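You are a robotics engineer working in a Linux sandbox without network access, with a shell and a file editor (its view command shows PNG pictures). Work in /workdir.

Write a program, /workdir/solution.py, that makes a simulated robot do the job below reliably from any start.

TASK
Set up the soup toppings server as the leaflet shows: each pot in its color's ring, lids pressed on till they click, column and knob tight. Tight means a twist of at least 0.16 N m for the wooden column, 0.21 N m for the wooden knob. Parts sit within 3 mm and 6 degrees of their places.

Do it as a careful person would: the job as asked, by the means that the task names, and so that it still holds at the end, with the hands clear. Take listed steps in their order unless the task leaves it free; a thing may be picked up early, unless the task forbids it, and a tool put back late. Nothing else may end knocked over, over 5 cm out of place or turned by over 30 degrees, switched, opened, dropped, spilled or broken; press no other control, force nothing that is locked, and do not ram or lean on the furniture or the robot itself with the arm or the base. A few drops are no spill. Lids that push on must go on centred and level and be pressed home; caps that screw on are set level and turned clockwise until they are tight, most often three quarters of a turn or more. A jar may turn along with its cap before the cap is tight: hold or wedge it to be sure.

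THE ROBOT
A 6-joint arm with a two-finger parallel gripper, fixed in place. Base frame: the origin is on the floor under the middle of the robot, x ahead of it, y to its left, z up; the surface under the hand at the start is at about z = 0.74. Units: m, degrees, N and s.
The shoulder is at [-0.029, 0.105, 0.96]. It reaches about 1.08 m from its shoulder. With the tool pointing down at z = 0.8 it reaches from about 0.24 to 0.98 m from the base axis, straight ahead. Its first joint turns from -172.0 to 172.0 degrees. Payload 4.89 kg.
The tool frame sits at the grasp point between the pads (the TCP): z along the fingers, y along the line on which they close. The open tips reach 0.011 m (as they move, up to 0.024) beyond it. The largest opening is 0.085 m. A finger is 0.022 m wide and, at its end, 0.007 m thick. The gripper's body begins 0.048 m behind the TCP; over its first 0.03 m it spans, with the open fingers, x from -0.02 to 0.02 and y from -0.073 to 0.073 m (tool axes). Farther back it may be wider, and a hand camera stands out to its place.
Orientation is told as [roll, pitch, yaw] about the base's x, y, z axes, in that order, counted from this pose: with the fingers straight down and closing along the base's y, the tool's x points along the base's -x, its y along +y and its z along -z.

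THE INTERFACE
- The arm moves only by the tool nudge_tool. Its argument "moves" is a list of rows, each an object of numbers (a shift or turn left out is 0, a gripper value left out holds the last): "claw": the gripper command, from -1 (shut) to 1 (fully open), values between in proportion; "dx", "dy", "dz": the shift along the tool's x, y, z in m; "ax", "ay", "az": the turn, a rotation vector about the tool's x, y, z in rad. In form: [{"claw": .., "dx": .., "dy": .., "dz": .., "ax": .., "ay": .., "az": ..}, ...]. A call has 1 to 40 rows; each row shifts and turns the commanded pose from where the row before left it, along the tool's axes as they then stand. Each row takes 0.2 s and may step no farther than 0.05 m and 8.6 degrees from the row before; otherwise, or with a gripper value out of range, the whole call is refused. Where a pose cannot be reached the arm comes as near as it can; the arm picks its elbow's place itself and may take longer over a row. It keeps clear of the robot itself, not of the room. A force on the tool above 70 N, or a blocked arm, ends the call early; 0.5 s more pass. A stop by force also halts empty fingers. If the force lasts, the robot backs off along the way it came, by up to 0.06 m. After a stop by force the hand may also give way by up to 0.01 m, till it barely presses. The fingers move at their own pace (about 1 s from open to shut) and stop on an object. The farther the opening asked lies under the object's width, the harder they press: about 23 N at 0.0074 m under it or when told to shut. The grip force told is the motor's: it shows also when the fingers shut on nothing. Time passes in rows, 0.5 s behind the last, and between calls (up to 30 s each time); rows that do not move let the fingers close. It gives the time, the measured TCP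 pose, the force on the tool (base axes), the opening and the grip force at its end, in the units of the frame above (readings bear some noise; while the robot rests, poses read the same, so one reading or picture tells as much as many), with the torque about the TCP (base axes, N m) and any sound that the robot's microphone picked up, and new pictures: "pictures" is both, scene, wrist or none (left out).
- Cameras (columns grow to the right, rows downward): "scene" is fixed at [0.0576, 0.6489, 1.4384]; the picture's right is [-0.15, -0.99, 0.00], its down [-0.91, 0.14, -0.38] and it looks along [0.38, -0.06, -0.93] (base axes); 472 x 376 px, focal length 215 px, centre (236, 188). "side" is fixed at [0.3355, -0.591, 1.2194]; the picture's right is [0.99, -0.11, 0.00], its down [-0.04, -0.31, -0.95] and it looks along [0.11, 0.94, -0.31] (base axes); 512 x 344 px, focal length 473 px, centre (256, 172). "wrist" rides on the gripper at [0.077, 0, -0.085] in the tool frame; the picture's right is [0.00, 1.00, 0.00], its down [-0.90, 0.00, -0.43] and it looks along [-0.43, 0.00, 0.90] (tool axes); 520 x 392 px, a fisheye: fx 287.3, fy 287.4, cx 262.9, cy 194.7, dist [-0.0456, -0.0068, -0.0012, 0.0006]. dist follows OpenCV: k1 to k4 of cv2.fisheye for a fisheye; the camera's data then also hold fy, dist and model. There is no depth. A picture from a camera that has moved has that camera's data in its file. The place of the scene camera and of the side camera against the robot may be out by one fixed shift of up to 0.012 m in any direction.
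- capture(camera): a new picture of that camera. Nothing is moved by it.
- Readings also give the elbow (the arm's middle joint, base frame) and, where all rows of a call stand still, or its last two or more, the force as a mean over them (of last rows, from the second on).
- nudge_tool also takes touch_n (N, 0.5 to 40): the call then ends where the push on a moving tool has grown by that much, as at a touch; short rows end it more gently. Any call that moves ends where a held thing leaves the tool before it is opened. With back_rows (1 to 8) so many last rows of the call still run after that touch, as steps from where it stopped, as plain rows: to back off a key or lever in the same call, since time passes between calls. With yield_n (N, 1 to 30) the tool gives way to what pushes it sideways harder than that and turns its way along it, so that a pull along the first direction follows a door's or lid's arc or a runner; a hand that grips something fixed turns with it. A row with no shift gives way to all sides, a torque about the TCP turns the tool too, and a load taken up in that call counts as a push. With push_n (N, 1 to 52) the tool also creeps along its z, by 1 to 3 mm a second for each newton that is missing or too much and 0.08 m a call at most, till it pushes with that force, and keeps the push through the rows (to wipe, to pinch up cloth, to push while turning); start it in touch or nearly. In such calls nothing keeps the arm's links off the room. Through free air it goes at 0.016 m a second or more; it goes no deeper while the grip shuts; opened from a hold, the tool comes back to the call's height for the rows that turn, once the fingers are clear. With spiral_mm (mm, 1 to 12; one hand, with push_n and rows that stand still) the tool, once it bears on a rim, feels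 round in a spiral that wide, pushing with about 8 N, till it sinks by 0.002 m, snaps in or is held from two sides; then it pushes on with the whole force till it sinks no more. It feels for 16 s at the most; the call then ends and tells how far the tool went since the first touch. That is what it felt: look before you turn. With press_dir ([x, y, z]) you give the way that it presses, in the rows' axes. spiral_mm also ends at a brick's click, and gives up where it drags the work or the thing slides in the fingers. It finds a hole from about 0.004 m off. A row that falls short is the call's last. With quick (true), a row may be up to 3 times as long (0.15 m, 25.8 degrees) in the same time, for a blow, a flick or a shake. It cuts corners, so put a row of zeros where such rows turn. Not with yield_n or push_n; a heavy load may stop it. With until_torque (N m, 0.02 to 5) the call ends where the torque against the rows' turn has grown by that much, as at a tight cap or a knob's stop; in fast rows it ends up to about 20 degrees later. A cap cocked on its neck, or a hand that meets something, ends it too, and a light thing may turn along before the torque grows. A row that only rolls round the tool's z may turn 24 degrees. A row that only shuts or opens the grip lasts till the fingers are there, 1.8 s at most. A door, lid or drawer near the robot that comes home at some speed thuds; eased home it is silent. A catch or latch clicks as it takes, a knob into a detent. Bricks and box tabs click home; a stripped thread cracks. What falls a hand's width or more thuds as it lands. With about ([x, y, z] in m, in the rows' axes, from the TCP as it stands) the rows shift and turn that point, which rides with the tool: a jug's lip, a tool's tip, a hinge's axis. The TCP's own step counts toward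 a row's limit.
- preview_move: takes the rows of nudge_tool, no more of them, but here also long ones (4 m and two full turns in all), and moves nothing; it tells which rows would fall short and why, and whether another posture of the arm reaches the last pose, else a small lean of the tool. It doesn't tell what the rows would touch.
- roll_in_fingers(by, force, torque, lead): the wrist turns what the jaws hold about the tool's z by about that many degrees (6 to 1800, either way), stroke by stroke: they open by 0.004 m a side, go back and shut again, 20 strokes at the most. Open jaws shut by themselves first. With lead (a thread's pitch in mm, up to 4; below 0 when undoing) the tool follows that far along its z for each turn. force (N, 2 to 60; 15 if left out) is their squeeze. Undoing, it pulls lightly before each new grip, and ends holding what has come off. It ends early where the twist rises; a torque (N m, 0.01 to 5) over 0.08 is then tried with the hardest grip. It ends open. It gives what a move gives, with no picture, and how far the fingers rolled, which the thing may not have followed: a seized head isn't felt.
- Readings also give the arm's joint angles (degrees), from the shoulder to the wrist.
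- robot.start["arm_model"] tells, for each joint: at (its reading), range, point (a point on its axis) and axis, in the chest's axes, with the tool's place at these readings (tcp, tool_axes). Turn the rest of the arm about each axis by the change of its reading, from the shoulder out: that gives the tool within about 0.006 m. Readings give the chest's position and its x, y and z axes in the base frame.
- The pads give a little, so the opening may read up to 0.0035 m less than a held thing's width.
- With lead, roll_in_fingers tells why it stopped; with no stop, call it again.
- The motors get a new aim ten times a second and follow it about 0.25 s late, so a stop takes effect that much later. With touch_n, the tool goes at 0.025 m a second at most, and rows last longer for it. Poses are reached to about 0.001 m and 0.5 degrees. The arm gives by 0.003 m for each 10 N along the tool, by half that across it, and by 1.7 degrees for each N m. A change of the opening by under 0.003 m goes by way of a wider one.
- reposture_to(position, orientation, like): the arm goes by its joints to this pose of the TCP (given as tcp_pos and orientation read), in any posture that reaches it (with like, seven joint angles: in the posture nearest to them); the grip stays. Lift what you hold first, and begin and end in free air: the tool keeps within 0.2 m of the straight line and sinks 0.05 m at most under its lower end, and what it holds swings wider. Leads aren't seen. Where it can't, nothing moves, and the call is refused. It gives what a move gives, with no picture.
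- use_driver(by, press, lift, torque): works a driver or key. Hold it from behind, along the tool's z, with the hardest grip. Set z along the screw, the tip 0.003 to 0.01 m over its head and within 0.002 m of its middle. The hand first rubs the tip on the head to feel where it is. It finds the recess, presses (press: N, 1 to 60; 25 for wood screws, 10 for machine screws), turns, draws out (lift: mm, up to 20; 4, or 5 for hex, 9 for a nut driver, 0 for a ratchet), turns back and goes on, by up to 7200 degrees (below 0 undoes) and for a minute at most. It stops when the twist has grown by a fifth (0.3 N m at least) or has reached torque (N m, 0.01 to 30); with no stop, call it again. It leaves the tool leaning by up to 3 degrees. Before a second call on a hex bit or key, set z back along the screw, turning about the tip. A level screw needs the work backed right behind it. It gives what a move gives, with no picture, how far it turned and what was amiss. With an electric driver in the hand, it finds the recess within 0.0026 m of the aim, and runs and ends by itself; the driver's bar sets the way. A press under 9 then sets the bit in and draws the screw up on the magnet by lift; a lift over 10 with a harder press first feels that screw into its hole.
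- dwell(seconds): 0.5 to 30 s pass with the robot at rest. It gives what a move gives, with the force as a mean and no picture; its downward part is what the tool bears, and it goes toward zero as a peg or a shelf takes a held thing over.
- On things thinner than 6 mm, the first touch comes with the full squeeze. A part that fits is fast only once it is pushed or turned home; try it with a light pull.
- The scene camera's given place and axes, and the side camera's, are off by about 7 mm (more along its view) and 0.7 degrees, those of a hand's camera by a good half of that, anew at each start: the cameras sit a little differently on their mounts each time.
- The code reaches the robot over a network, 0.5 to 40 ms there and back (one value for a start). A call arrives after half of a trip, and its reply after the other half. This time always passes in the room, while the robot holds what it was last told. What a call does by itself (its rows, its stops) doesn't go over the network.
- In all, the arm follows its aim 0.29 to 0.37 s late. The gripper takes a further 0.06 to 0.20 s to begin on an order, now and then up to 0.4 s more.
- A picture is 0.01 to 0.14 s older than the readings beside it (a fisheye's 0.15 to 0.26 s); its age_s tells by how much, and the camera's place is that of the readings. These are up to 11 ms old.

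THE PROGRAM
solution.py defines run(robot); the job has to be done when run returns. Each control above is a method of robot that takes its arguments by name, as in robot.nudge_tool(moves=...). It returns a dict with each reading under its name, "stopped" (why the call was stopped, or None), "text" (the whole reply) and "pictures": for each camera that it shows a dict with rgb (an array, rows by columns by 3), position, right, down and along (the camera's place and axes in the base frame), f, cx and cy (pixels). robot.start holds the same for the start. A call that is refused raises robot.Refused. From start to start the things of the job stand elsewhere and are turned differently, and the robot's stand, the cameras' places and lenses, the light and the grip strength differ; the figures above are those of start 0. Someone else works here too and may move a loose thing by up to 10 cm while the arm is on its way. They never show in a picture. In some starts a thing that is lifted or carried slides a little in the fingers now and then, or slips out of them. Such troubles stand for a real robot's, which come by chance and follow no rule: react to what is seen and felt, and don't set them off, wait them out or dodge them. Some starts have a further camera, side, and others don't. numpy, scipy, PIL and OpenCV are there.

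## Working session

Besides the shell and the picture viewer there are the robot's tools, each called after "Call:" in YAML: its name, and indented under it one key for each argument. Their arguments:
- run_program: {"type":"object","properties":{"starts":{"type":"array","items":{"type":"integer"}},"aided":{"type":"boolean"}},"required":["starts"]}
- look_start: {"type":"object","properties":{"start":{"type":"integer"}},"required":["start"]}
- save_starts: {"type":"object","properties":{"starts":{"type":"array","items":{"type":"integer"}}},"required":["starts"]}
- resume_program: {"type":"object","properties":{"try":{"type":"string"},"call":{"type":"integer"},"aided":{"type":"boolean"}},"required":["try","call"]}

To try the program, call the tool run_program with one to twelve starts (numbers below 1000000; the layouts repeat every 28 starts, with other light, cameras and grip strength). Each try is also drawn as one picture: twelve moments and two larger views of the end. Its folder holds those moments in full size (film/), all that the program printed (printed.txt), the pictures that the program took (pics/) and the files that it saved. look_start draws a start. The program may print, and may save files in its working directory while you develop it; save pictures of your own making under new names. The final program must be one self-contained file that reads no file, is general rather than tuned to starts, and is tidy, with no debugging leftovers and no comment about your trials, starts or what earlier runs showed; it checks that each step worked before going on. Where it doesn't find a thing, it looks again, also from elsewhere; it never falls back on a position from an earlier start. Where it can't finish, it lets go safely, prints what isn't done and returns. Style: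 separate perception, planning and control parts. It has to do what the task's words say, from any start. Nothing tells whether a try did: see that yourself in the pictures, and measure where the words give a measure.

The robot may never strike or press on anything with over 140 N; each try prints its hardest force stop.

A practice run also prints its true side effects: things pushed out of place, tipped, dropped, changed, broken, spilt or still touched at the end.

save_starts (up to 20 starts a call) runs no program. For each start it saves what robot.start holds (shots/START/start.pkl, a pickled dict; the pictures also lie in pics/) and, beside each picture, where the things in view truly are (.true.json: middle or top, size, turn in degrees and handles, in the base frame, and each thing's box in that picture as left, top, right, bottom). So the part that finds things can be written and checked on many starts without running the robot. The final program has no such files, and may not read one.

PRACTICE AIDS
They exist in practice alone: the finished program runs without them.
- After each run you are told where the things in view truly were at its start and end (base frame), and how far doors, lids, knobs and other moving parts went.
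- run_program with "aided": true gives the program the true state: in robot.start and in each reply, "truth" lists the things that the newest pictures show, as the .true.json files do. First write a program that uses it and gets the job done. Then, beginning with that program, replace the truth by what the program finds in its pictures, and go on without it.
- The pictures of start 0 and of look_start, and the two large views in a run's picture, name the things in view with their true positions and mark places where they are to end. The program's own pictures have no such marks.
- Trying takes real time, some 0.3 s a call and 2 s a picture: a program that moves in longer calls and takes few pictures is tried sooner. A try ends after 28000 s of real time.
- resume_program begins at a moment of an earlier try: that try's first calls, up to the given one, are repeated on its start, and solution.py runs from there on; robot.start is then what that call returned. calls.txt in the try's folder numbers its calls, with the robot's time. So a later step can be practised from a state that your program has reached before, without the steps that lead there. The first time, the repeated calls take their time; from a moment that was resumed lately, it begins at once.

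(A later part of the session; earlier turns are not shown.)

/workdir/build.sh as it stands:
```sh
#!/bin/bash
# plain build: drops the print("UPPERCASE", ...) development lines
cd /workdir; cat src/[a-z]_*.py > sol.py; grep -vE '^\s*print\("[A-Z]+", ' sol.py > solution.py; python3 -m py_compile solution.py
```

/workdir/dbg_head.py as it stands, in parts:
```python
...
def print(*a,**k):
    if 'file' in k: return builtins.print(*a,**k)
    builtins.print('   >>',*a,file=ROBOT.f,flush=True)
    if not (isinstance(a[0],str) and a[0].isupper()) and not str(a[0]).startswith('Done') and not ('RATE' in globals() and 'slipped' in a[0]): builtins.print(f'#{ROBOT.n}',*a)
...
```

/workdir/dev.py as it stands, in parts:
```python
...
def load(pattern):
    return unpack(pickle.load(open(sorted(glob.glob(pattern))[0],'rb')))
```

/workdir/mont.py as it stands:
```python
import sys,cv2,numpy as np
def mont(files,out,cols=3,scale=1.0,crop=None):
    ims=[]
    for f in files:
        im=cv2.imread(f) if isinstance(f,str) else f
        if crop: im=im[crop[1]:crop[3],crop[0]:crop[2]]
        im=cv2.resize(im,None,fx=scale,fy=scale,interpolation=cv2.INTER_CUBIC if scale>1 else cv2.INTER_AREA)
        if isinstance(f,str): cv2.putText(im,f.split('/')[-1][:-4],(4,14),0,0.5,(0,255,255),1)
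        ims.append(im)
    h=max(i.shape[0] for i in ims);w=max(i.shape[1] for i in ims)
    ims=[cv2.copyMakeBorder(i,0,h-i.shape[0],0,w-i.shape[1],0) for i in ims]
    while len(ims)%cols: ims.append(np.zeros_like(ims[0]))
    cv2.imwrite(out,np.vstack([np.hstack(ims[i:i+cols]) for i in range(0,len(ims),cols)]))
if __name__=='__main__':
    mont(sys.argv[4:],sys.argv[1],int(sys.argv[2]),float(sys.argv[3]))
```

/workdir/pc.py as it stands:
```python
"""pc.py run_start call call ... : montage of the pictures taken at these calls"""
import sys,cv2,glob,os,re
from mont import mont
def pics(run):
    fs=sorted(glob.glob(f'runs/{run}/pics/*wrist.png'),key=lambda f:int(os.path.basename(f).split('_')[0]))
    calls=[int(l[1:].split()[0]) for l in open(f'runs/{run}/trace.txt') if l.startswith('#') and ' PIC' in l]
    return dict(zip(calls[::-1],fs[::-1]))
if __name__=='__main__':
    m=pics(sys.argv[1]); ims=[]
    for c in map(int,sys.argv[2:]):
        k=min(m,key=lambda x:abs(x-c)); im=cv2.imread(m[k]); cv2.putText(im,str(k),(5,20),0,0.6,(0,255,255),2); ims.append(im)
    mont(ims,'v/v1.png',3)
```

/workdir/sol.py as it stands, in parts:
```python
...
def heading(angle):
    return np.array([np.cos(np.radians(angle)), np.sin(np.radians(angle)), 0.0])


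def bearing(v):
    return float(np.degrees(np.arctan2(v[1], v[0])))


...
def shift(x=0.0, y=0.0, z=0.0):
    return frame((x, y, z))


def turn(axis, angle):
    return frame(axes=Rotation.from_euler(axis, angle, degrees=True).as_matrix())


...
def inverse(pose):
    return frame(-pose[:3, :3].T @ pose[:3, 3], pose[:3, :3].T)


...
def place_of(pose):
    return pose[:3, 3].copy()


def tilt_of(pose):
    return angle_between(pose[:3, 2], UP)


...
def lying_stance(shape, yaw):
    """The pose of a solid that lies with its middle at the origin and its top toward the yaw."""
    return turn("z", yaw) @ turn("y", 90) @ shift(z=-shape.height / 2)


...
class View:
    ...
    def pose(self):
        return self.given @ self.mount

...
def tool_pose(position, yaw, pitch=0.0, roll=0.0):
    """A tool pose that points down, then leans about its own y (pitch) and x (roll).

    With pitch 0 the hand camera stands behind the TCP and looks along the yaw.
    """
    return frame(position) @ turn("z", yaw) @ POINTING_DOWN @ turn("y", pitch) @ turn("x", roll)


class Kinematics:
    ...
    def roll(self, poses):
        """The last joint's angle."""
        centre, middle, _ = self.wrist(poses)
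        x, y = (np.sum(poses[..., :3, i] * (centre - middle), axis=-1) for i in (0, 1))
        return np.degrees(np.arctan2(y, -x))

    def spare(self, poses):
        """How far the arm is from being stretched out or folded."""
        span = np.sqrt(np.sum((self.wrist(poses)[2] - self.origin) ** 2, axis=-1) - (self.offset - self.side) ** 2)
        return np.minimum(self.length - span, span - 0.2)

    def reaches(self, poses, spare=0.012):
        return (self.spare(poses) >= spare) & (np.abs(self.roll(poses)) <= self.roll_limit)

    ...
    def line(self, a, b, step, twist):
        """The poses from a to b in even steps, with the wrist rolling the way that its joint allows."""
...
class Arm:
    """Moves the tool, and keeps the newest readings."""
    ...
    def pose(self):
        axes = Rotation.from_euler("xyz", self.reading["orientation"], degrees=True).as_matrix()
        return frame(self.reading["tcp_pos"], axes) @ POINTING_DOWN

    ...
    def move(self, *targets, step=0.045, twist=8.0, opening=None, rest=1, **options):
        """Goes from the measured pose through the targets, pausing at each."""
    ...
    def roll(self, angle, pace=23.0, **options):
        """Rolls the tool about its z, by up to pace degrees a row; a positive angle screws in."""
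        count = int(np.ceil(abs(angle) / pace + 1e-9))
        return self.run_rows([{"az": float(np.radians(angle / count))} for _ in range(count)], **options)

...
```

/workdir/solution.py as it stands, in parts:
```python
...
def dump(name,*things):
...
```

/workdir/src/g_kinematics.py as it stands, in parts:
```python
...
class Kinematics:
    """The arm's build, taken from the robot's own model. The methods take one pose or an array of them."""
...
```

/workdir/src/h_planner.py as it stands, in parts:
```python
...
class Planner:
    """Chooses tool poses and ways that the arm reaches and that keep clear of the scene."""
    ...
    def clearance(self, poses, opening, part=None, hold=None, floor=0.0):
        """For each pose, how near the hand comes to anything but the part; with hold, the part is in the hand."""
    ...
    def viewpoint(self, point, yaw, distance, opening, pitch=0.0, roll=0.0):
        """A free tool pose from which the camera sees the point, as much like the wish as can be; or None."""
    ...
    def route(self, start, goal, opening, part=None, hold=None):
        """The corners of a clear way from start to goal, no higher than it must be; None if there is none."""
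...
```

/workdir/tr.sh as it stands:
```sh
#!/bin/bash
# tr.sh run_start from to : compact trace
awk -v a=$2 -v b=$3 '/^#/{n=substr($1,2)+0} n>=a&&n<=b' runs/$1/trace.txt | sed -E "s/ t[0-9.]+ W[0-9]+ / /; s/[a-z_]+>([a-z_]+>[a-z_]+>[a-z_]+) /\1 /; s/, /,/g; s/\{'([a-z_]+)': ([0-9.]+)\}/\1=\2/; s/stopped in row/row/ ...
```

```bash
cd /workdir; ./tr.sh 031_start7 699 762 185 | grep -v "look_at>look_from>view\|None\| PERCH \|LYING" | head -70; python pc.py 031_start7 704 712 716 722 724 745
```

```text
#699 take>grasp>set_opening [0.3389,0.7422,0.8241] [-0.1,0.0,134.0] F[-0.15,-0.06,-0.01] T[-0.03,-0.02,0.0] w0.0087 
#700 pick_up>take [0.3387,0.741,0.8981] [-0.1,0.0,134.0] F[-0.3,-0.2,-0.4] T[-0.03,0.0,0.0] w0.0087 
#701 install>set_in>_bring_in [0.4789,0.5757,0.932] [0.4,0.0,87.0] F[0.0,0.8,0.7] T[0.0,0.01,-0.03] w0.0215 thud
 >> Dropped spoon 8/11 r=0.13
 >> The spoon slipped out of the fingers; looking for it.
#702 install>find_dropped>set_opening [0.479,0.5755,0.9323] [0.4,-0.1,87.0] F[0.36,-0.08,-0.2] T[0.02,0.01,0.01] w0.0156 
#703 find_dropped>withdraw [0.4809,0.5756,1.0022] [0.4,-0.1,87.0] F[-0.9,-0.3,0.6] T[0.0,-0.01,0.02] w0.0156 
#704 look_from>travel [0.4451,0.6096,0.9267] [-0.1,17.3,136.4] F[0.2,-0.2,0.7] T[-0.01,0.0,-0.02] w0.0852 
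#706 look_from>travel [0.4673,0.5852,0.9425] [-0.1,-8.0,136.8] F[-0.3,0.5,-0.1] T[0.01,0.02,0.0] w0.0852 
 >> BOWL 34 0.23 [ 1.8 -1.8 0. ]
#708 look_from>travel [0.4963,0.5779,0.9398] [0.0,-4.9,8.8] F[-0.1,0.2,0.6] T[0.01,0.01,0.0] w0.0852 
#710 look_from>travel [0.4814,0.5939,0.9414] [0.2,-5.1,84.0] F[0.6,-0.7,0.1] T[-0.01,-0.01,0.02] w0.0852 
 >> BOWL 120 0.22 [-2.7 0. 0. ]
#712 look_from>travel [0.4815,0.5778,0.9439] [0.0,-14.9,39.1] F[0.4,-0.7,-0.1] T[0.01,0.0,0.03] w0.0852 
#714 look_from>travel [0.4606,0.6015,0.936] [-0.2,4.9,124.0] F[0.4,-0.1,0.0] T[0.02,0.01,0.0] w0.0852 
 >> BOWL 112 0.22 [1.8 0. 0. ]
#716 look_from>travel [0.4308,0.6451,0.9799] [0.0,-5.1,-62.6] F[0.1,0.3,0.1] T[0.0,-0.02,0.0] w0.0852 
#718 look_from>travel [0.4008,0.6116,0.9769] [0.0,-8.0,-2.6] F[0.9,-0.1,0.4] T[-0.01,-0.01,-0.03] w0.0852 
#720 look_from>travel [0.4699,0.6422,1.0199] [0.0,15.1,57.6] F[0.3,-0.9,-0.5] T[0.0,-0.01,0.01] w0.0852 
#722 look_from>travel [0.4159,0.5528,0.973] [-0.2,-11.9,57.5] F[0.1,0.3,-0.1] T[0.0,0.01,-0.01] w0.0852 
#724 look_from>travel [0.4715,0.5679,0.9762] [-0.1,-8.2,117.3] F[0.5,0.2,0.4] T[0.0,0.03,0.05] w0.0852 
#726 look_from>travel [0.4876,0.607,0.9802] [0.0,-5.1,177.5] F[-0.6,-0.3,-0.3] T[0.03,0.03,-0.01] w0.0852 
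 >> WHERE spoon []
 >> PERCHES spoon ['[0.475 0.758 0.747] t90 m0.37']
#728 look_from>travel [0.4538,0.7617,0.9795] [0.3,0.1,173.6] F[-0.8,-0.3,-0.4] T[-0.02,0.04,0.01] w0.0852 
#729 look_from>travel [0.4566,0.7599,0.8439] [-0.2,0.1,173.6] F[-0.9,-0.1,0.2] T[0.0,0.02,-0.02] w0.0852 
#731 look_from>travel [0.4569,0.7604,0.8796] [-0.2,0.1,173.6] F[-0.2,0.1,0.3] T[-0.03,0.02,0.02] w0.0852 
#732 look_from>travel [0.451,0.7708,0.8778] [0.2,-14.9,-31.4] F[-0.4,0.8,-0.5] T[-0.01,0.0,-0.02] w0.0852 
#734 look_from>travel [0.473,0.7527,0.8449] [0.2,-14.9,78.6] F[-0.9,0.6,0.9] T[-0.03,0.03,0.0] w0.0852 
 >> EXAMINE spoon [0.4349 0.7995 0.7469] [ 7.9 -7.8 0.8] P t93 m0.30
 >> INBOWL 0.32
#736 look_from>travel [0.4722,0.7539,0.9812] [0.2,-14.9,78.6] F[-0.2,-0.6,-0.9] T[0.02,-0.02,0.0] w0.0852 
#737 look_from>travel [0.3978,0.5397,0.9771] [0.2,-5.0,-64.9] F[0.2,0.2,0.4] T[-0.03,-0.01,-0.03] w0.0852 
#739 look_from>travel [0.3618,0.5089,0.9775] [0.0,-7.8,-4.7] F[0.1,0.0,-0.6] T[0.03,-0.03,-0.02] w0.0852 
#741 look_from>travel [0.4343,0.5341,1.02] [0.1,14.9,55.2] F[1.2,0.2,-0.7] T[-0.02,0.04,0.01] w0.0852 
#743 look_from>travel [0.3735,0.4523,0.9729] [-0.3,-11.9,54.7] F[0.3,-0.3,0.1] T[0.0,0.02,0.02] w0.0852 
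#745 look_from>travel [0.4332,0.4615,0.9763] [-0.1,-8.1,115.2] F[0.3,1.0,-0.4] T[0.0,0.01,-0.01] w0.0852 
#747 look_from>travel [0.4523,0.5008,0.9795] [0.0,-5.2,175.2] F[-0.4,0.0,0.1] T[0.01,-0.04,0.02] w0.0852 
 >> WHERE spoon ['[0.132 0.273 0.747] t102 m0.30']
#749 look_from>travel [0.1749,0.3091,0.9798] [-7.2,-10.5,-36.1] F[-0.9,-0.1,-0.2] T[0.03,0.04,-0.01] w0.0852 
#750 look_from>travel [0.1289,0.2801,0.8447] [0.3,-15.0,-67.1] F[-0.8,-0.7,-0.4] T[-0.02,0.02,0.0] w0.0852 
#752 look_from>travel [0.1388,0.2701,0.8455] [0.3,-15.0,167.5] F[0.0,-0.5,0.9] T[0.01,-0.02,0.0] w0.0852 
#754 look_from>travel [0.1388,0.2927,0.8441] [0.2,-0.2,72.4] F[-0.5,0.4,-0.2] T[-0.04,-0.03,-0.01] w0.0852 
 >> EXAMINE spoon [0.1108 0.3251 0.7596] [-33.5 -14.7 -11.6] t93 m0.24
 >> INBOWL 0.26
 >> PERCHES spoon ['[0.568 0.663 0.753] t88 m0.38','[0.551 0.68 0.752] t89 m0.37','[0.587 0.639 0.75 ] t106 m0.33']
#756 look_from>travel [0.137,0.2932,0.8674] [0.1,-0.2,72.4] F[-0.9,0.3,-0.8] T[-0.01,-0.04,0.03] w0.0852 
#757 look_from>travel [0.435,0.573,0.871] [-4.1,1.9,153.0] F[-13.5,0.0,-2.1] T[-0.11,-0.32,0.58] w0.0845 row 14: the force on the tool passed its limit at 87 N (the readings are from af
 >> Gave up: the hand was stopped on its way: row 14: the force on the tool passed its limit at 87 N (the readings are from after the stop); the commanded pose is now the measured one
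#758 stand_clear>travel [0.4401,0.5724,1.0607] [-4.2,1.1,151.9] F[0.2,-0.5,-0.2] T[0.0,-0.01,0.01] w0.0851 
#759 stand_clear>travel [0.2989,0.3435,1.0621] [-0.2,0.1,54.9] F[0.5,0.1,-0.2] T[0.02,0.03,0.02] w0.0851 
 >> GRIP spoon seat cost 0.4 pitch 0 open 0.032 turn 0
#760 look_from>travel [0.286,0.8065,0.9143] [0.1,-5.0,29.9] F[0.3,-1.1,1.0] T[0.03,-0.02,0.0] w0.0851 
#762 look_from>travel [0.2772,0.8096,0.9108] [-0.2,-5.2,104.7] F[0.5,-0.2,-0.1] T[-0.03,0.01,0.01] w0.0851 
```

View /workdir/v/v1.png

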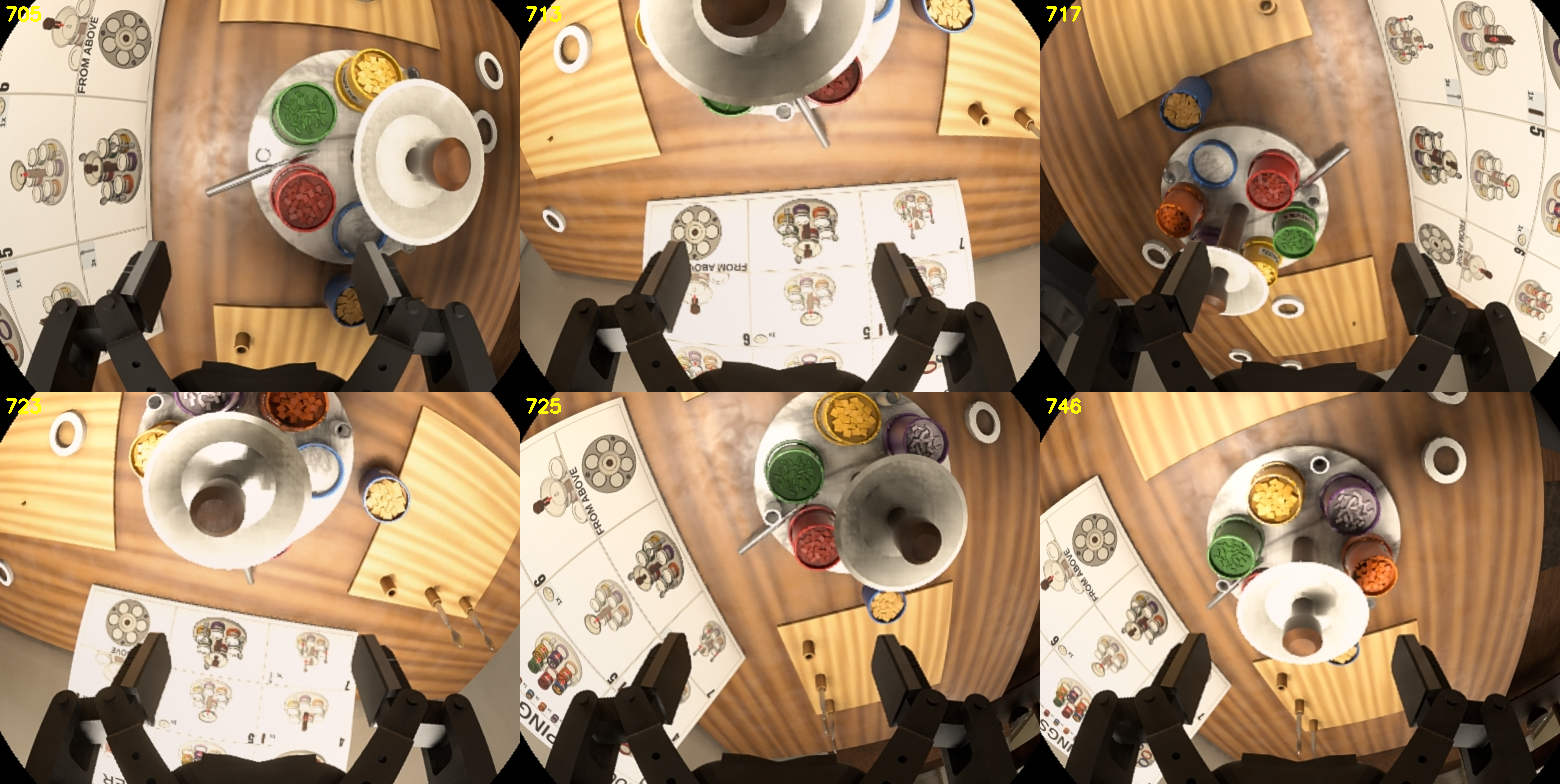

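```bash
cd /workdir; cat src/g_kinematics.py | sed -n 1,81p; ls runs/031_start7/d07[3-6]*; cat > t_b9.py <<'E'
from dev import *
import time,sol
K=Kinematics(pickle.load(open(f'shots/7/start.pkl','rb')))
part,views,sc=load(f'runs/031_start7/d0755_examine.pkl')
for p in sc.parts: print(p.name,np.round(place_of(p.pose),3),round(tilt_of(p.pose)),p.placed)
print(place_of(sc.server))
E
python3 - < t_b9.py; grep -n "^#75[67] " runs/031_start7/trace.txt
```

```text
# ======================================================================================
# Planning: reach
# ======================================================================================

POINTING_DOWN = frame(axes=np.diag([-1.0, 1.0, -1.0]))


def tool_pose(position, yaw, pitch=0.0, roll=0.0):
    """A tool pose that points down, then leans about its own y (pitch) and x (roll).

    With pitch 0 the hand camera stands behind the TCP and looks along the yaw.
    """
    return frame(position) @ turn("z", yaw) @ POINTING_DOWN @ turn("y", pitch) @ turn("x", roll)


class Kinematics:
    """The arm's build, taken from the robot's own model. The methods take one pose or an array of them."""

    def __init__(self, start):
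        model = start["arm_model"]
        chest = frame(start["chest position"], np.array(start["chest axes"]).T)
        points, axes = apply(chest, model["point"]), np.array(model["axis"]) @ chest[:3, :3].T
        across = axes[1]
        self.origin = np.r_[points[0, :2], points[1, 2]]
        self.length = sum(np.linalg.norm(np.cross(points[b] - points[a], across)) for a, b in ((1, 3), (3, 4)))
        self.offset = (points[5] - self.origin) @ across
        self.side = (points[5] - points[4]) @ across
        self.link = abs((points[6] - points[5]) @ axes[5])
        self.hand = (apply(chest, model["tcp"]) - points[5]) @ axes[6]
        self.roll_limit = min(np.abs(model["range"][6])) - 8

    def wrist(self, poses):
        """The wrist's three joints, from the hand back to the forearm."""
        z = poses[..., :3, 2]
        centre = poses[..., :3, 3] - self.hand * z
        x, y, _ = np.moveaxis(centre - self.origin, -1, 0)
        pan = np.arctan2(y, x) - np.arcsin(self.offset / np.maximum(np.hypot(x, y), abs(self.offset)))
        across = np.stack([-np.sin(pan), np.cos(pan), 0 * pan], axis=-1)
        middle = centre - self.link * unit(np.cross(z, across))
        return centre, middle, middle - self.side * across

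    def roll(self, poses):
        """The last joint's angle."""
        centre, middle, _ = self.wrist(poses)
        x, y = (np.sum(poses[..., :3, i] * (centre - middle), axis=-1) for i in (0, 1))
        return np.degrees(np.arctan2(y, -x))

    def spare(self, poses):
        """How far the arm is from being stretched out or folded."""
        span = np.sqrt(np.sum((self.wrist(poses)[2] - self.origin) ** 2, axis=-1) - (self.offset - self.side) ** 2)
        return np.minimum(self.length - span, span - 0.2)

    def reaches(self, poses, spare=0.012):
        return (self.spare(poses) >= spare) & (np.abs(self.roll(poses)) <= self.roll_limit)

    def drawn_in(self, pose, by=0.0):
        """The pose drawn toward the robot by so much, and then in or out till it is within reach; the roll stays."""
        inward = unit((self.origin - place_of(pose)) * (1, 1, 0))
        poses = (moved(pose, (by + extra / 100) * inward) for extra in sorted(range(-20, 30), key=abs))
        near = next((p for p in poses if self.spare(p) >= 0.012), pose)
        return near @ turn("z", wrap(self.roll(pose) - self.roll(near)))

    def line(self, a, b, step, twist):
        """The poses from a to b in even steps, with the wrist rolling the way that its joint allows."""
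        span, rolls = place_of(b) - place_of(a), (self.roll(a), self.roll(b))
        lean = Rotation.from_matrix(swing(a[:3, 2], b[:3, 2])).as_rotvec()
        count = int(np.ceil(max(np.linalg.norm(span) / step, 1)))
        count = max(count, int(np.hypot(rolls[1] - rolls[0], np.degrees(np.linalg.norm(lean))) / twist))
        while True:
            shares = np.linspace(0, 1, count + 1)[:, None]
            poses = np.tile(a, (count + 1, 1, 1))
            poses[:, :3, 3] += shares * span
            poses[:, :3, :3] = Rotation.from_rotvec(shares * lean).as_matrix() @ a[:3, :3]
            missing = np.radians(np.linspace(*rolls, count + 1) - self.roll(poses))
            poses[:, :3, :3] = poses[:, :3, :3] @ Rotation.from_rotvec(missing[:, None] * UP).as_matrix()
            turns = Rotation.from_matrix(poses[:, :3, :3])
            if np.degrees((turns[:-1].inv() * turns[1:]).magnitude().max()) <= twist:
                return poses
            count += 1
runs/031_start7/d0735_examine.pkl
runs/031_start7/d0748_where_spoon.pkl
runs/031_start7/d0755_examine.pkl
runs/031_start7/d0763_examine.pkl
blue pot [0. 0. 0.] 0 True
red pot [0.429 0.576 0.762] 0 True
orange pot [0.342 0.484 0.762] 0 True
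green pot [0.483 0.526 0.762] 0 True
purple pot [0.396 0.434 0.762] 0 True
yellow pot [0.466 0.455 0.762] 0 True
lid [0.556 0.078 0.74 ] 0 False
lid [0.36 0.25 0.74] 0 False
lid [0.686 0.093 0.74 ] 0 False
lid [0.314 0.337 0.74 ] 0 False
lid [0.897 0.368 0.74 ] 0 False
lid [0.559 0.345 0.748] 0 False
dish [0.412 0.505 0.867] 0 True
column [0.412 0.505 0.762] 0 True
spoon [0.111 0.325 0.76 ] 102 False
spoon [0.219 0.863 0.748] 0 False
spoon [0.279 0.803 0.748] 0 False
knob [0.412 0.505 0.871] 0 True
[0.4125 0.5052 0.7617]
1005:#756 t1550.2 W971 look_at>look_from>travel>move r19  [0.137, 0.2932, 0.8674] [0.1, -0.2, 72.4] F[-0.9, 0.3, -0.8] T[-0.01, -0.04, 0.03] w0.0852   
1006:#757 t1554.4 W975 look_at>look_from>travel>move r17  [0.435, 0.573, 0.871] [-4.1, 1.9, 153.0] F[-13.5, 0.0, -2.1] T[-0.11, -0.32, 0.58] w0.0845  stopped in row 14: the force on the tool passed its limit at 87 N (the readings are from after the stop) 
```

```bash
cd /workdir; cat > t_b9.py <<'E'
from dev import *
import time,sol
K=Kinematics(pickle.load(open(f'shots/7/start.pkl','rb')))
part,views,sc=load(f'runs/031_start7/d0755_examine.pkl')
pl=Planner(K,sc); a=views[-1].tool
sp=sc.parts[14]; sp.pose=shift(0.568,0.663,0.753)@lying_stance(sp.shape,-45)
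b=bearing(sp.middle-K.origin)
for yaw in (130,-130,90,-90,50):
    g=pl.viewpoint(sp.middle,b+yaw,0.19,0.085,-15,0)
    r=pl.route(a,g,0.085); print(yaw,np.round(place_of(g),3),[np.round(place_of(p),3) for p in r])
    for p,q in zip([a]+r,r): print('  ',pl.clearance(K.line(p,q,0.012,8),0.085).min().round(3), round(K.roll(p)), round(K.roll(q)))
E
python3 - < t_b9.py; grep -n "^#75[4-6] " runs/031_start7/trace.txt;  sed -n 755,760p runs/031_start7/calls.txt | cut -c1-400
```

```text
130 [0.548 0.662 0.849] [array([0.139, 0.293, 0.929]), array([0.405, 0.581, 0.929]), array([0.548, 0.662, 0.929]), array([0.548, 0.662, 0.849])]
   0.076 -24 -24
   0.016 -24 -81
   0.03 -81 -138
   0.025 -138 -138
-130 [0.567 0.643 0.849] [array([0.139, 0.293, 0.949]), array([0.567, 0.643, 0.949]), array([0.567, 0.643, 0.849])]
   0.076 -24 -24
   0.022 -24 135
   0.024 135 135
90 [0.585 0.641 0.885] [array([0.139, 0.293, 0.945]), array([0.585, 0.641, 0.945]), array([0.585, 0.641, 0.885])]
   0.076 -24 -24
   0.016 -24 -91
   0.023 -91 -91
-90 [0.546 0.68  0.885] [array([0.139, 0.293, 0.945]), array([0.546, 0.68 , 0.945]), array([0.546, 0.68 , 0.885])]
   0.076 -24 -24
   0.02 -24 87
   0.024 87 87
50 [0.568 0.657 0.851] [array([0.139, 0.293, 0.951]), array([0.568, 0.657, 0.951]), array([0.568, 0.657, 0.851])]
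   0.076 -24 -24
   0.024 -24 -47
   0.017 -47 -47
988:#754 t1529.1 W925 look_at>look_from>travel>move r14  [0.1388, 0.2927, 0.8441] [0.2, -0.2, 72.4] F[-0.5, 0.4, -0.2] T[-0.04, -0.03, -0.01] w0.0852   
989:#755 t1529.9 W926 close_views>look_at>look_from>view r1  [0.1388, 0.2927, 0.8441] [0.2, -0.2, 72.4] F[-0.02, 0.14, -0.06] T[0.01, 0.04, -0.05] w0.0852 PIC  
1005:#756 t1550.2 W971 look_at>look_from>travel>move r19  [0.137, 0.2932, 0.8674] [0.1, -0.2, 72.4] F[-0.9, 0.3, -0.8] T[-0.01, -0.04, 0.03] w0.0852   
755 1529.9 s nudge_tool
756 1550.2 s nudge_tool
757 1554.4 s nudge_tool
758 1556.2 s nudge_tool
759 1559.7 s nudge_tool
760 1564.2 s nudge_tool
```

```bash
cd /workdir; cat > /tmp/f.py <<'E'
import re,glob
for f in sorted(glob.glob('runs/*/trace.txt')):
    t0=0
    for l in open(f):
        m=re.match(r'#(\d+) t([\d.]+) (?:W\d+ )?(\S+) r(\d+)',l)
        if not m: continue
        t=float(m[2]); r=int(m[4])
        if t-t0<0.2*r and 'stopped' not in l and r>2: print(f[5:-10],l[:150].strip(),round(t-t0,1))
        t0=t
E
python3 /tmp/f.py | head -20; cat exp.sh exp_head.py | head -40
cat sol.py > solution.py; cat >> solution.py <<'E'
def run(robot):
    a=Arm(robot)
    def go(*p,**k):
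        a.move(*p,**k); r=a.reading; print(np.round(place_of(p[-1]),3),r['tcp_pos'],r['stopped'],r['joint angles'],round(float(a.kinematics.spare(p[-1])),3), '' if np.linalg.norm(place_of(p[-1])-r['tcp_pos'])<0.008 else (list(r),r['text'][:900]))
    go(tool_pose((0.1749,0.3091,0.98),-36))
    go(tool_pose((0.1289,0.2801,0.8447),-67,-15))
    go(tool_pose((0.1388,0.2701,0.8455),167.5,-15))
    go(tool_pose((0.1388,0.2927,0.8441),72.4))
    go(tool_pose((0.1388,0.2927,0.929),72.4),tool_pose((0.2,0.36,0.929),80))
    go(tool_pose((0.2,0.36,0.95),80))
    for r in (0.32,0.29,0.26,0.23,0.2):
        go(tool_pose((0.06+r*0.26,r*0.96,0.95),75))
E
```

```text
017_start14 #449 t899.9 W1576 spot_server>look_from>travel>move r28  [-0.0569, 0.4083, 1.06] [0.0, -0.3, 103.2] F[-0.9, -0.4, 0.0] T[0.01, -0.02, 0.01] w0.024 3.2
017_start2 #443 t974.2 W1686 spot_server>look_from>travel>move r28  [-0.0105, 0.4049, 1.0607] [-0.1, 0.1, 96.7] F[-0.4, -0.4, 0.1] T[-0.02, 0.0, -0.03] w0.024 2.5
017_start22 #449 t985.4 W1734 spot_server>look_from>travel>move r28  [-0.1256, 0.4048, 1.0601] [0.2, -0.2, 113.2] F[-0.6, -0.2, -23.4] T[-0.04, 0.0, -0.01] w0.024 2.3
021_start15 #946 t2034.3 W4548 spot_server>look_from>travel>move r28  [-0.0186, 0.4062, 1.0594] [-0.4, 0.0, 97.7] F[0.6, -0.2, -0.7] T[-0.01, -0.02, -0.01] w0.008 3.0
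021_start16 #825 t1933.4 W4358 spot_server>look_from>travel>move r28  [0.0396, 0.3913, 1.0608] [0.1, 0.0, 88.4] F[0.5, 0.3, -0.5] T[0.0, 0.0, -0.02] w0.0089 2.8
021_start8 #900 t1801.0 W4183 look_at>look_from>travel>move r39  [0.1566, 0.1997, 0.879] [0.1, -30.1, -59.7] F[0.5, 0.0, -0.9] T[0.06, -0.06, 0.01] w0.085 1.0
021_start8 #901 t1801.8 W4186 look_at>look_from>travel>move r37  [0.1576, 0.1991, 0.879] [-0.6, -30.1, -58.9] F[-0.9, -0.5, -0.5] T[0.01, -0.03, 0.0] w0.085 0.8
021_start8 #903 t1803.6 W4191 look_at>look_from>travel>move r36  [0.1576, 0.1992, 0.879] [-0.6, -30.1, -58.9] F[0.0, -0.2, -0.3] T[0.01, -0.01, 0.02] w0.085 1.0
021_start8 #904 t1804.4 W4193 look_at>look_from>travel>move r33  [0.1576, 0.1992, 0.879] [-0.5, -30.1, -58.9] F[-0.3, 0.2, 0.0] T[-0.02, 0.02, 0.0] w0.085 0.8
021_start8 #908 t1816.9 W4222 look_at>look_from>travel>move r12  [0.1576, 0.1992, 0.879] [-0.6, -30.1, -58.9] F[0.4, -0.2, 0.4] T[0.02, 0.0, 0.02] w0.085 0.9
021_start8 #910 t1818.6 W4227 look_at>look_from>travel>move r19  [0.1576, 0.1992, 0.879] [-0.6, -30.1, -58.9] F[-0.5, -0.4, -0.1] T[0.02, -0.02, 0.02] w0.085 0.9
021_start8 #913 t1821.1 W4234 look_at>look_from>travel>move r27  [0.1576, 0.1992, 0.879] [-0.6, -30.1, -58.9] F[0.1, -0.3, 0.1] T[-0.01, 0.01, 0.0] w0.085 0.8
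021_start8 #915 t1822.8 W4240 look_at>look_from>travel>move r34  [0.1576, 0.1992, 0.879] [-0.6, -30.1, -58.9] F[-0.1, -0.7, 0.8] T[0.06, 0.0, -0.02] w0.085 0.9
021_start8 #917 t1824.5 W4246 look_at>look_from>travel>move r36  [0.1576, 0.1992, 0.879] [-0.6, -30.1, -58.9] F[1.0, 0.0, -0.3] T[-0.01, 0.01, -0.02] w0.085 0.9
021_start8 #920 t1857.0 W4328 look_at>look_from>travel>move r35  [0.1576, 0.1992, 0.879] [-0.6, -30.1, -58.9] F[0.0, 0.1, -0.5] T[0.01, -0.01, 0.01] w0.085 0.9
021_start8 #922 t1858.7 W4334 look_at>look_from>travel>move r7  [0.1576, 0.1992, 0.879] [-0.6, -30.1, -58.9] F[0.2, -0.7, -0.5] T[-0.01, -0.03, 0.01] w0.085 0.9
021_start8 #924 t1860.7 W4341 look_at>look_from>travel>move r40  [0.1576, 0.1992, 0.879] [-0.5, -30.1, -58.9] F[-0.2, -0.2, -0.6] T[-0.01, -0.01, -0.01] w0.085 1.2
021_start8 #926 t1862.4 W4344 look_at>look_from>travel>move r39  [0.1576, 0.1992, 0.879] [-0.5, -30.1, -58.9] F[0.5, -0.5, 0.2] T[-0.03, 0.0, -0.01] w0.085 0.9
021_start8 #928 t1869.7 W4362 look_at>look_from>travel>move r37  [0.1576, 0.1992, 0.879] [-0.5, -30.1, -58.9] F[0.2, 0.2, 0.0] T[-0.01, 0.01, 0.01] w0.085 6.5
021_start8 #929 t1870.6 W4364 look_at>look_from>travel>move r34  [0.1576, 0.1992, 0.879] [-0.6, -30.1, -58.9] F[-0.2, 0.2, 0.2] T[0.0, 0.0, -0.02] w0.085 0.9
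#!/bin/bash
cd /workdir; ./build.sh; cat exp_head.py $1 >> solution.py

import pickle
class LogRobot:
    def __init__(s,r): s.r=r; s.start=r.start; s.Refused=r.Refused; s.log=[]; s.n=0
    def __getattr__(s,name):
        def f(**kw):
            d=getattr(s.r,name)(**kw); s.n+=1
            s.log.append((name,kw,d))
            if name not in('capture','preview_move') and not globals().get('QUIET'):
                std=('t:','tcp_pos','orientation','force','mean force','ft_torque','gripper_w','grasp_f','joint','elbow','chest')
                extra=[l for l in d['text'].split('\n') if not l.startswith(std) and not l.startswith('stopped in row')]
                o={k:v for k,v in kw.items() if k not in('moves','pictures')}
                print(f"#{s.n} t{d['t']} {name[:5]} {o if o else ''} {d['tcp_pos']} {d['orientation']} F{d.get('mean force',d['force'])} T{d['ft_torque']} w{d['gripper_width']} g{d['grasp_force']}",'PIC' if d.get('pictures') else '',(d['stopped'] or '').split(';')[0].replace('the force on the tool changed by as much as was asked','touch'),extra or '')
            return d
        return f
def run(robot):
    r=LogRobot(robot)
    if 'arm_model' not in r.start: r.start=dict(r.start,arm_model=ARM_MODEL)
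    try: experiment(r)
    finally: pickle.dump(r.log,open('log.pkl','wb'))

ARM_MODEL={'at': [40.23, -14.47, 0.0, 115.15, 100.6, 89.96, 40.2], 'range': [[-170.0, 170.0], [-95.0, 112.0], [0.0, 0.0], [2.0, 164.0], [-66.0, 273.0], [-170.0, 170.0], [-175.0, 175.0]], 'point': [[0.06, 0.0, 0.0], [-0.0291, 0.1054, 0.0], [-0.0291, 0.1054, 0.0], [-0.0256, -0.0632, 0.4115], [0.2685, 0.1856, 0.3388], [0.1865, 0.2825, 0.3388], [0.2627, 0.3471, 0.2387]], 'axis': [[0.0, 0.0, 1.0], [-0.6459, 0.7634, 0.0], [0.0, 0.0, 0.0], [-0.6459, 0.7634, 0.0], [0.6459, -0.7634, 0.0], [-0.7634, -0.6459, 0.0016], [-0.0016, -0.0005, -1.0]], 'slides': [False, False, False, False, False, False, False], 'tcp': [0.2624, 0.347, 0.0966], 'tool_axes': [[-1.0, -0.0005, 0.0016], [-0.0005, 1.0, -0.0005], [-0.0016, -0.0005, -1.0]]}Exception ignored on flushing sys.stdout:
BrokenPipeError: [Errno 32] Broken pipe
```

Call:
run_program:
  starts: [7]
  aided: true

```text
start 7: the program ran to its end; ended at 13 s after 11 calls; force stops 0; side effects: none; picture: runs/032_start7/film.png
truly, at the start (base frame, m): marble server middle [0.412, 0.505, 0.765], turned -43.0 degrees; cheese pot middle [0.1, 0.825, 0.769], turned 10.0 degrees; chives pot middle [0.054, 0.701, 0.772], turned -41.0 degrees; bacon pot middle [0.199, 0.424, 0.764], turned 106.0 degrees; croutons pot middle [0.177, 0.709, 0.772], turned -70.0 degrees; carrot pot middle [0.342, 0.891, 0.764], turned 60.0 degrees; onion pot middle [-0.078, 0.681, 0.764], turned 49.0 degrees; topping spoon middle [0.219, 0.863, 0.806], turned -45.0 degrees; topping spoon middle [0.279, 0.803, 0.806], turned -45.0 degrees; topping spoon middle [0.339, 0.743, 0.806], turned -45.0 degrees; cracker dish middle [0.654, 0.456, 0.759], turned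 -10.0 degrees; pot lid middle [0.36, 0.25, 0.746], turned -42.0 degrees; pot lid middle [0.685, 0.093, 0.746], turned 102.0 degrees; pot lid middle [0.555, 0.078, 0.746], turned 25.0 degrees; pot lid middle [0.559, 0.345, 0.754], turned -132.0 degrees; pot lid middle [0.314, 0.337, 0.746], turned 63.0 degrees
truly, at the end (base frame, m): marble server middle [0.412, 0.505, 0.765], turned -43.0 degrees; cheese pot middle [0.1, 0.825, 0.769], turned 10.0 degrees; chives pot middle [0.054, 0.701, 0.772], turned -41.0 degrees; bacon pot middle [0.199, 0.424, 0.764], turned 106.0 degrees; croutons pot middle [0.177, 0.709, 0.772], turned -70.0 degrees; carrot pot middle [0.342, 0.891, 0.764], turned 60.0 degrees; onion pot middle [-0.078, 0.681, 0.764], turned 49.0 degrees; topping spoon middle [0.219, 0.863, 0.806], turned -45.0 degrees; topping spoon middle [0.279, 0.803, 0.806], turned -45.0 degrees; topping spoon middle [0.339, 0.743, 0.806], turned -45.0 degrees; cracker dish middle [0.654, 0.456, 0.759], turned -10.0 degrees; pot lid middle [0.36, 0.25, 0.746], turned -42.0 degrees; pot lid middle [0.685, 0.093, 0.746], turned 102.0 degrees; pot lid middle [0.555, 0.078, 0.746], turned 25.0 degrees; pot lid middle [0.559, 0.345, 0.754], turned -132.0 degrees; pot lid middle [0.314, 0.337, 0.746], turned 63.0 degrees
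uth', 'pictures'], "t: 10.9\ntcp_pos: [0.1744, 0.3353, 0.9501]\norientation: [0.0, 0.0, 77.7]\nforce: [-0.8, 0.7, 0.1]\nft_torque: [-0.02, 0.02, -0.02]\ngripper_width: 0.0851\ngrasp_force: 0.1\njoint angles: [49.0, -16.8, 0.0, 133.3, 116.5, 90.0, -28.8]\nelbow: [-0.0239, -0.0891, 1.368]\nout of reach, approached as far as the arm can: row 1 (row 1: the arm would meet the robot's body; short by 0.033 m and 0.0 degrees)\njoints allow a turn about the tool's z of: [200.0, -140.0]\nchest position: [-0.0001, -0.0001, 0.96]\nchest axes: [[1.0, 0.0, 0.0], [0.0, 1.0, 0.0], [0.0, 0.0, 1.0]]")
[0.12  0.221 0.95 ] [0.1744, 0.3353, 0.9501] None [49.0, -16.8, 0.0, 133.3, 116.5, 90.0, -28.8] 0.047 (['stopped', 'text', 't', 'tcp_pos', 'orientation', 'force', 'ft_torque', 'gripper_width', 'grasp_force', 'joint angles', 'elbow', 'out of reach, approached as far as the arm can', "joints allow a turn about the tool's z of", 'chest position', 'chest axes', 'truth', 'pictures'], "t: 11.8\ntcp_pos: [0.1744, 0.3353, 0.9501]\norientation: [0.0, 0.0, 77.7]\nforce: [0.9, -0.2, -0.1]\nft_torque: [0.0, -0.01, -0.01]\ngripper_width: 0.0851\ngrasp_force: 0.1\njoint angles: [49.0, -16.8, 0.0, 133.3, 116.5, 90.0, -28.8]\nelbow: [-0.0239, -0.0891, 1.368]\nout of reach, approached as far as the arm can: row 1 (row 1: the arm would meet the robot's body; short by 0.042 m and 0.0 degrees)\njoints allow a turn about the tool's z of: [200.0, -140.0]\nchest position: [-0.0001, -0.0001, 0.96]\nchest axes: [[1.0, 0.0, 0.0], [0.0, 1.0, 0.0], [0.0, 0.0, 1.0]]")
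[0.112 0.192 0.95 ] [0.1744, 0.3353, 0.9501] None [49.0, -16.8, 0.0, 133.3, 116.5, 90.0, -28.8] 0.037 (['stopped', 'text', 't', 'tcp_pos', 'orientation', 'force', 'ft_torque', 'gripper_width', 'grasp_force', 'joint angles', 'elbow', 'out of reach, approached as far as the arm can', "joints allow a turn about the tool's z of", 'chest position', 'chest axes', 'truth', 'pictures'], "t: 12.6\ntcp_pos: [0.1744, 0.3353, 0.9501]\norientation: [0.0, 0.0, 77.7]\nforce: [0.8, 0.2, -0.1]\nft_torque: [-0.04, -0.01, -0.01]\ngripper_width: 0.0851\ngrasp_force: 0.1\njoint angles: [49.0, -16.8, 0.0, 133.3, 116.5, 90.0, -28.8]\nelbow: [-0.0239, -0.0891, 1.368]\nout of reach, approached as far as the arm can: row 1 (row 1: the arm would meet the robot's body; short by 0.037 m and 1.0 degrees)\njoints allow a turn about the tool's z of: [200.0, -140.0]\nchest position: [-0.0001, -0.0001, 0.96]\nchest axes: [[1.0, 0.0, 0.0], [0.0, 1.0, 0.0], [0.0, 0.0, 1.0]]")
```

```bash
cd /workdir; python3 /tmp/f.py | grep -v 021_start8 | cut -c1-170; cat sol.py > solution.py; cat >> solution.py <<'E'
import pickle,time
def run(robot):
    a=Arm(robot); K=a.kinematics; rng=np.random.default_rng(int(a.pose[0,3]*1e4)); out=[]
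    a.move(tool_pose((0.42,0.42,1.0),45)); t0=time.time()
    while len(out)<700 and time.time()-t0<300:
        p=tool_pose((*(K.origin+rng.uniform(0.15,0.6)*heading(rng.uniform(-25,130)))[:2],rng.uniform(0.76,1.15)),rng.uniform(-180,180),rng.choice([0,1])*rng.uniform(-60,60))
        p=p@turn('z',-K.roll(p))
        if not K.reaches(p): continue
        ch=inverse(a.pose)@p
        r=robot.preview_move(moves=[dict(zip(("dx","dy","dz","ax","ay","az"),map(float,np.r_[place_of(ch),Rotation.from_matrix(ch[:3,:3]).as_rotvec()])))])
        out.append((p,r['text']))
    pickle.dump((out,{k:v for k,v in robot.start.items() if k!='pictures'}),open('prev.pkl','wb'))
    print(len(out),time.time()-t0); print([t[:300] for p,t in out[:4]])
E
```

```text
017_start14 #449 t899.9 W1576 spot_server>look_from>travel>move r28  [-0.0569, 0.4083, 1.06] [0.0, -0.3, 103.2] F[-0.9, -0.4, 0.0] T[0.01, -0.02, 0.01] w0.024 3.2
017_start2 #443 t974.2 W1686 spot_server>look_from>travel>move r28  [-0.0105, 0.4049, 1.0607] [-0.1, 0.1, 96.7] F[-0.4, -0.4, 0.1] T[-0.02, 0.0, -0.03] w0.024 2.5
017_start22 #449 t985.4 W1734 spot_server>look_from>travel>move r28  [-0.1256, 0.4048, 1.0601] [0.2, -0.2, 113.2] F[-0.6, -0.2, -23.4] T[-0.04, 0.0, -0.01] w0.024 2.3
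021_start15 #946 t2034.3 W4548 spot_server>look_from>travel>move r28  [-0.0186, 0.4062, 1.0594] [-0.4, 0.0, 97.7] F[0.6, -0.2, -0.7] T[-0.01, -0.02, -0.01] w0.008 3.0
021_start16 #825 t1933.4 W4358 spot_server>look_from>travel>move r28  [0.0396, 0.3913, 1.0608] [0.1, 0.0, 88.4] F[0.5, 0.3, -0.5] T[0.0, 0.0, -0.02] w0.0089 2.8
021_start9 #711 t1568.5 W3620 look_at>look_from>travel>move r8  [0.1878, 0.3007, 0.9179] [-2.4, -0.9, 12.9] F[-0.3, -0.8, 0.0] T[0.02, -0.01, 0.02] w0.0851 1.0
021_start9 #713 t1570.3 W3625 look_at>look_from>travel>move r10  [0.1878, 0.3007, 0.9179] [-2.4, -0.9, 12.9] F[0.7, -0.2, 1.1] T[-0.03, 0.02, -0.01] w0.0851 1.0
021_start9 #715 t1572.1 W3631 look_at>look_from>travel>move r18  [0.1878, 0.3007, 0.9179] [-2.4, -0.9, 12.9] F[0.5, -0.6, -0.9] T[-0.02, 0.01, 0.03] w0.0851 0.9
021_start9 #717 t1573.9 W3637 look_at>look_from>travel>move r24  [0.1878, 0.3007, 0.9179] [-2.4, -0.9, 12.9] F[-0.3, 0.3, 0.4] T[0.05, -0.01, 0.0] w0.0851 1.0
021_start9 #729 t1645.2 W3781 look_at>look_from>travel>move r16  [0.2793, 0.0662, 0.9157] [1.8, -13.3, 95.1] F[-0.4, 0.7, 0.3] T[0.02, -0.02, -0.02] w0.0851 1.1
022_start7 #102 t300.4 W523 look_at>look_from>travel>move r16  [0.1319, 0.26, 0.8554] [5.8, -7.9, 152.1] F[-0.1, -0.4, -1.4] T[0.01, 0.0, -0.04] w0.0851 1.9
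030_start5 #62 t127.1 W107 look_at>look_from>travel>move r33  [0.1339, 0.255, 0.869] [-1.8, -14.5, -48.3] F[0.5, 0.4, -1.1] T[0.02, 0.01, 0.0] w0.0851 0.8
030_start5 #64 t128.7 W108 look_at>look_from>travel>move r21  [0.1339, 0.255, 0.869] [-1.8, -14.5, -48.3] F[0.0, 0.9, -0.2] T[0.03, 0.01, 0.04] w0.0851 0.8
030_start5 #68 t134.7 W115 look_at>look_from>travel>move r9  [0.1339, 0.255, 0.869] [-1.8, -14.5, -48.3] F[-0.1, 0.4, 0.0] T[0.02, 0.02, -0.02] w0.0851 0.8
030_start5 #71 t137.1 W117 look_at>look_from>travel>move r26  [0.1339, 0.255, 0.869] [-1.8, -14.5, -48.3] F[-0.7, 0.3, 0.8] T[-0.02, -0.04, -0.01] w0.0851 0.8
030_start5 #81 t161.0 W130 look_at>look_from>travel>move r25  [0.1262, 0.253, 0.8835] [15.2, -7.9, 144.1] F[-0.2, -0.1, -0.7] T[-0.02, -0.03, 0.0] w0.0851 0.8
030_start5 #83 t162.6 W131 look_at>look_from>travel>move r9  [0.1262, 0.253, 0.8835] [15.2, -7.9, 144.1] F[1.6, 0.4, 0.3] T[0.0, -0.01, 0.0] w0.0851 0.8
030_start5 #86 t167.4 W135 move_to_clearing>take>grasp>move r21 {'touch_n': 3} [0.1262, 0.2529, 0.8824] [14.9, -7.5, 144.1] F[0.8, -0.2, -0.1] T[0.01, 0.01, -0.0 0.8
030_start5 #87 t168.2 W136 take>grasp>settle>move r12 {'touch_n': 4} [0.1262, 0.253, 0.8825] [14.9, -7.5, 144.1] F[-0.6, 0.5, 0.2] T[0.04, -0.01, -0.01] w0.0642 0.8
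030_start5 #96 t190.3 W141 look_at>look_from>travel>move r24  [0.0851, 0.2723, 0.9054] [-18.8, 3.4, 55.8] F[-0.4, 0.0, 0.0] T[0.01, 0.02, 0.02] w0.0847 2.8
030_start5 #98 t191.9 W142 look_at>look_from>travel>move r8  [0.085, 0.2724, 0.9052] [-18.8, 3.5, 55.9] F[-0.6, 0.2, -0.1] T[0.01, -0.01, -0.01] w0.0847 0.8
030_start5 #100 t193.5 W144 look_at>look_from>travel>move r6  [0.085, 0.2724, 0.9052] [-18.8, 3.5, 55.9] F[-0.4, 0.5, 0.2] T[0.0, -0.01, -0.05] w0.0847 0.8
030_start5 #106 t218.4 W152 look_at>look_from>travel>move r18  [0.085, 0.2724, 0.9052] [-18.9, 3.5, 55.9] F[0.3, 0.3, 0.4] T[0.0, -0.01, 0.03] w0.0847 0.8
030_start5 #108 t220.0 W154 look_at>look_from>travel>move r23  [0.085, 0.2724, 0.9052] [-18.9, 3.5, 55.9] F[-0.4, -0.2, -0.9] T[0.0, 0.02, 0.01] w0.0847 0.8
030_start5 #112 t233.9 W176 look_at>look_from>travel>move r14  [0.0862, 0.2715, 0.9051] [-18.8, 3.5, 54.9] F[0.4, 0.4, -0.2] T[-0.01, 0.02, 0.0] w0.0847 0.8
030_start5 #113 t234.7 W176 look_at>look_from>travel>move r39  [0.0862, 0.2715, 0.9051] [-18.8, 3.5, 54.9] F[0.0, 0.6, -0.5] T[0.02, 0.06, 0.01] w0.0847 0.8
030_start5 #115 t236.4 W178 look_at>look_from>travel>move r40  [0.0862, 0.2715, 0.9051] [-18.8, 3.5, 54.9] F[0.4, 0.5, 0.4] T[-0.02, 0.0, 0.01] w0.0847 0.9
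030_start5 #116 t237.2 W178 look_at>look_from>travel>move r22  [0.0862, 0.2715, 0.9051] [-18.8, 3.5, 54.9] F[1.0, 0.4, 0.3] T[-0.02, 0.0, 0.01] w0.0847 0.8
030_start5 #117 t238.2 W179 look_at>look_from>travel>move r40  [0.0862, 0.2715, 0.9051] [-18.8, 3.5, 54.9] F[-0.1, -1.0, 0.3] T[-0.02, 0.01, 0.01] w0.0847 1.0
030_start5 #118 t239.0 W179 look_at>look_from>travel>move r24  [0.0862, 0.2715, 0.9051] [-18.8, 3.5, 54.9] F[0.0, 0.1, -0.4] T[0.01, -0.01, 0.0] w0.0847 0.8
030_start5 #120 t241.0 W181 look_at>look_from>travel>move r24  [0.0862, 0.2715, 0.9051] [-18.8, 3.5, 54.9] F[0.5, -0.1, 0.6] T[-0.02, -0.03, 0.01] w0.0847 1.2
030_start5 #122 t242.7 W183 look_at>look_from>travel>move r14  [0.0862, 0.2715, 0.9051] [-18.8, 3.5, 54.9] F[-0.8, -0.2, 0.5] T[0.0, -0.01, -0.03] w0.0847 0.9
030_start5 #123 t243.5 W183 look_at>look_from>travel>move r32  [0.0862, 0.2715, 0.9051] [-18.8, 3.5, 54.9] F[-0.2, 0.0, -0.5] T[-0.01, 0.01, -0.01] w0.0847 0.8
030_start5 #125 t245.1 W184 look_at>look_from>travel>move r40  [0.0862, 0.2715, 0.9051] [-18.8, 3.5, 54.9] F[-0.6, 0.1, 1.0] T[-0.02, 0.01, 0.0] w0.0847 0.9
030_start5 #126 t245.9 W185 look_at>look_from>travel>move r27  [0.0862, 0.2715, 0.9051] [-18.8, 3.5, 54.9] F[0.3, 0.6, 0.4] T[-0.03, 0.01, 0.03] w0.0847 0.8
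030_start5 #127 t246.9 W186 look_at>look_from>travel>move r40  [0.0862, 0.2715, 0.9051] [-18.8, 3.5, 54.9] F[1.4, 0.0, -0.2] T[0.02, 0.0, 0.01] w0.0847 1.0
030_start5 #128 t247.7 W186 look_at>look_from>travel>move r24  [0.0862, 0.2715, 0.9051] [-18.8, 3.5, 54.9] F[0.8, 0.2, 0.0] T[0.02, 0.01, 0.0] w0.0847 0.8
030_start5 #145 t277.3 W197 look_at>look_from>travel>move r38  [0.2095, 0.1019, 0.9086] [-7.3, 1.4, -44.9] F[0.2, -0.1, -0.2] T[0.0, -0.02, 0.02] w0.0851 3.2
030_start5 #148 t280.3 W198 look_at>look_from>travel>move r22  [0.2063, 0.1006, 0.9304] [-5.3, 1.1, -40.4] F[0.2, 0.2, 0.8] T[0.01, 0.01, 0.02] w0.0851 1.2
030_start5 #152 t285.9 W202 look_at>look_from>travel>move r10  [0.173, 0.1312, 0.9786] [0.3, -5.6, -54.2] F[-0.6, -0.1, -0.7] T[0.03, 0.03, -0.04] w0.0851 1.6
030_start5 #156 t294.2 W205 look_at>look_from>travel>move r38  [0.1989, 0.1027, 1.0046] [0.9, 5.6, 43.5] F[-0.1, -0.1, -0.1] T[0.01, -0.01, 0.01] w0.0851 3.5
030_start5 #158 t295.8 W206 look_at>look_from>travel>move r14  [0.199, 0.1027, 1.0046] [0.9, 5.6, 43.5] F[-0.4, -0.4, -1.1] T[0.01, -0.01, 0.01] w0.0851 0.9
030_start5 #160 t297.4 W208 look_at>look_from>travel>move r15  [0.1988, 0.1027, 1.0046] [0.5, 5.3, 44.0] F[-0.2, -0.1, 0.0] T[0.0, 0.0, 0.01] w0.0851 0.8
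```

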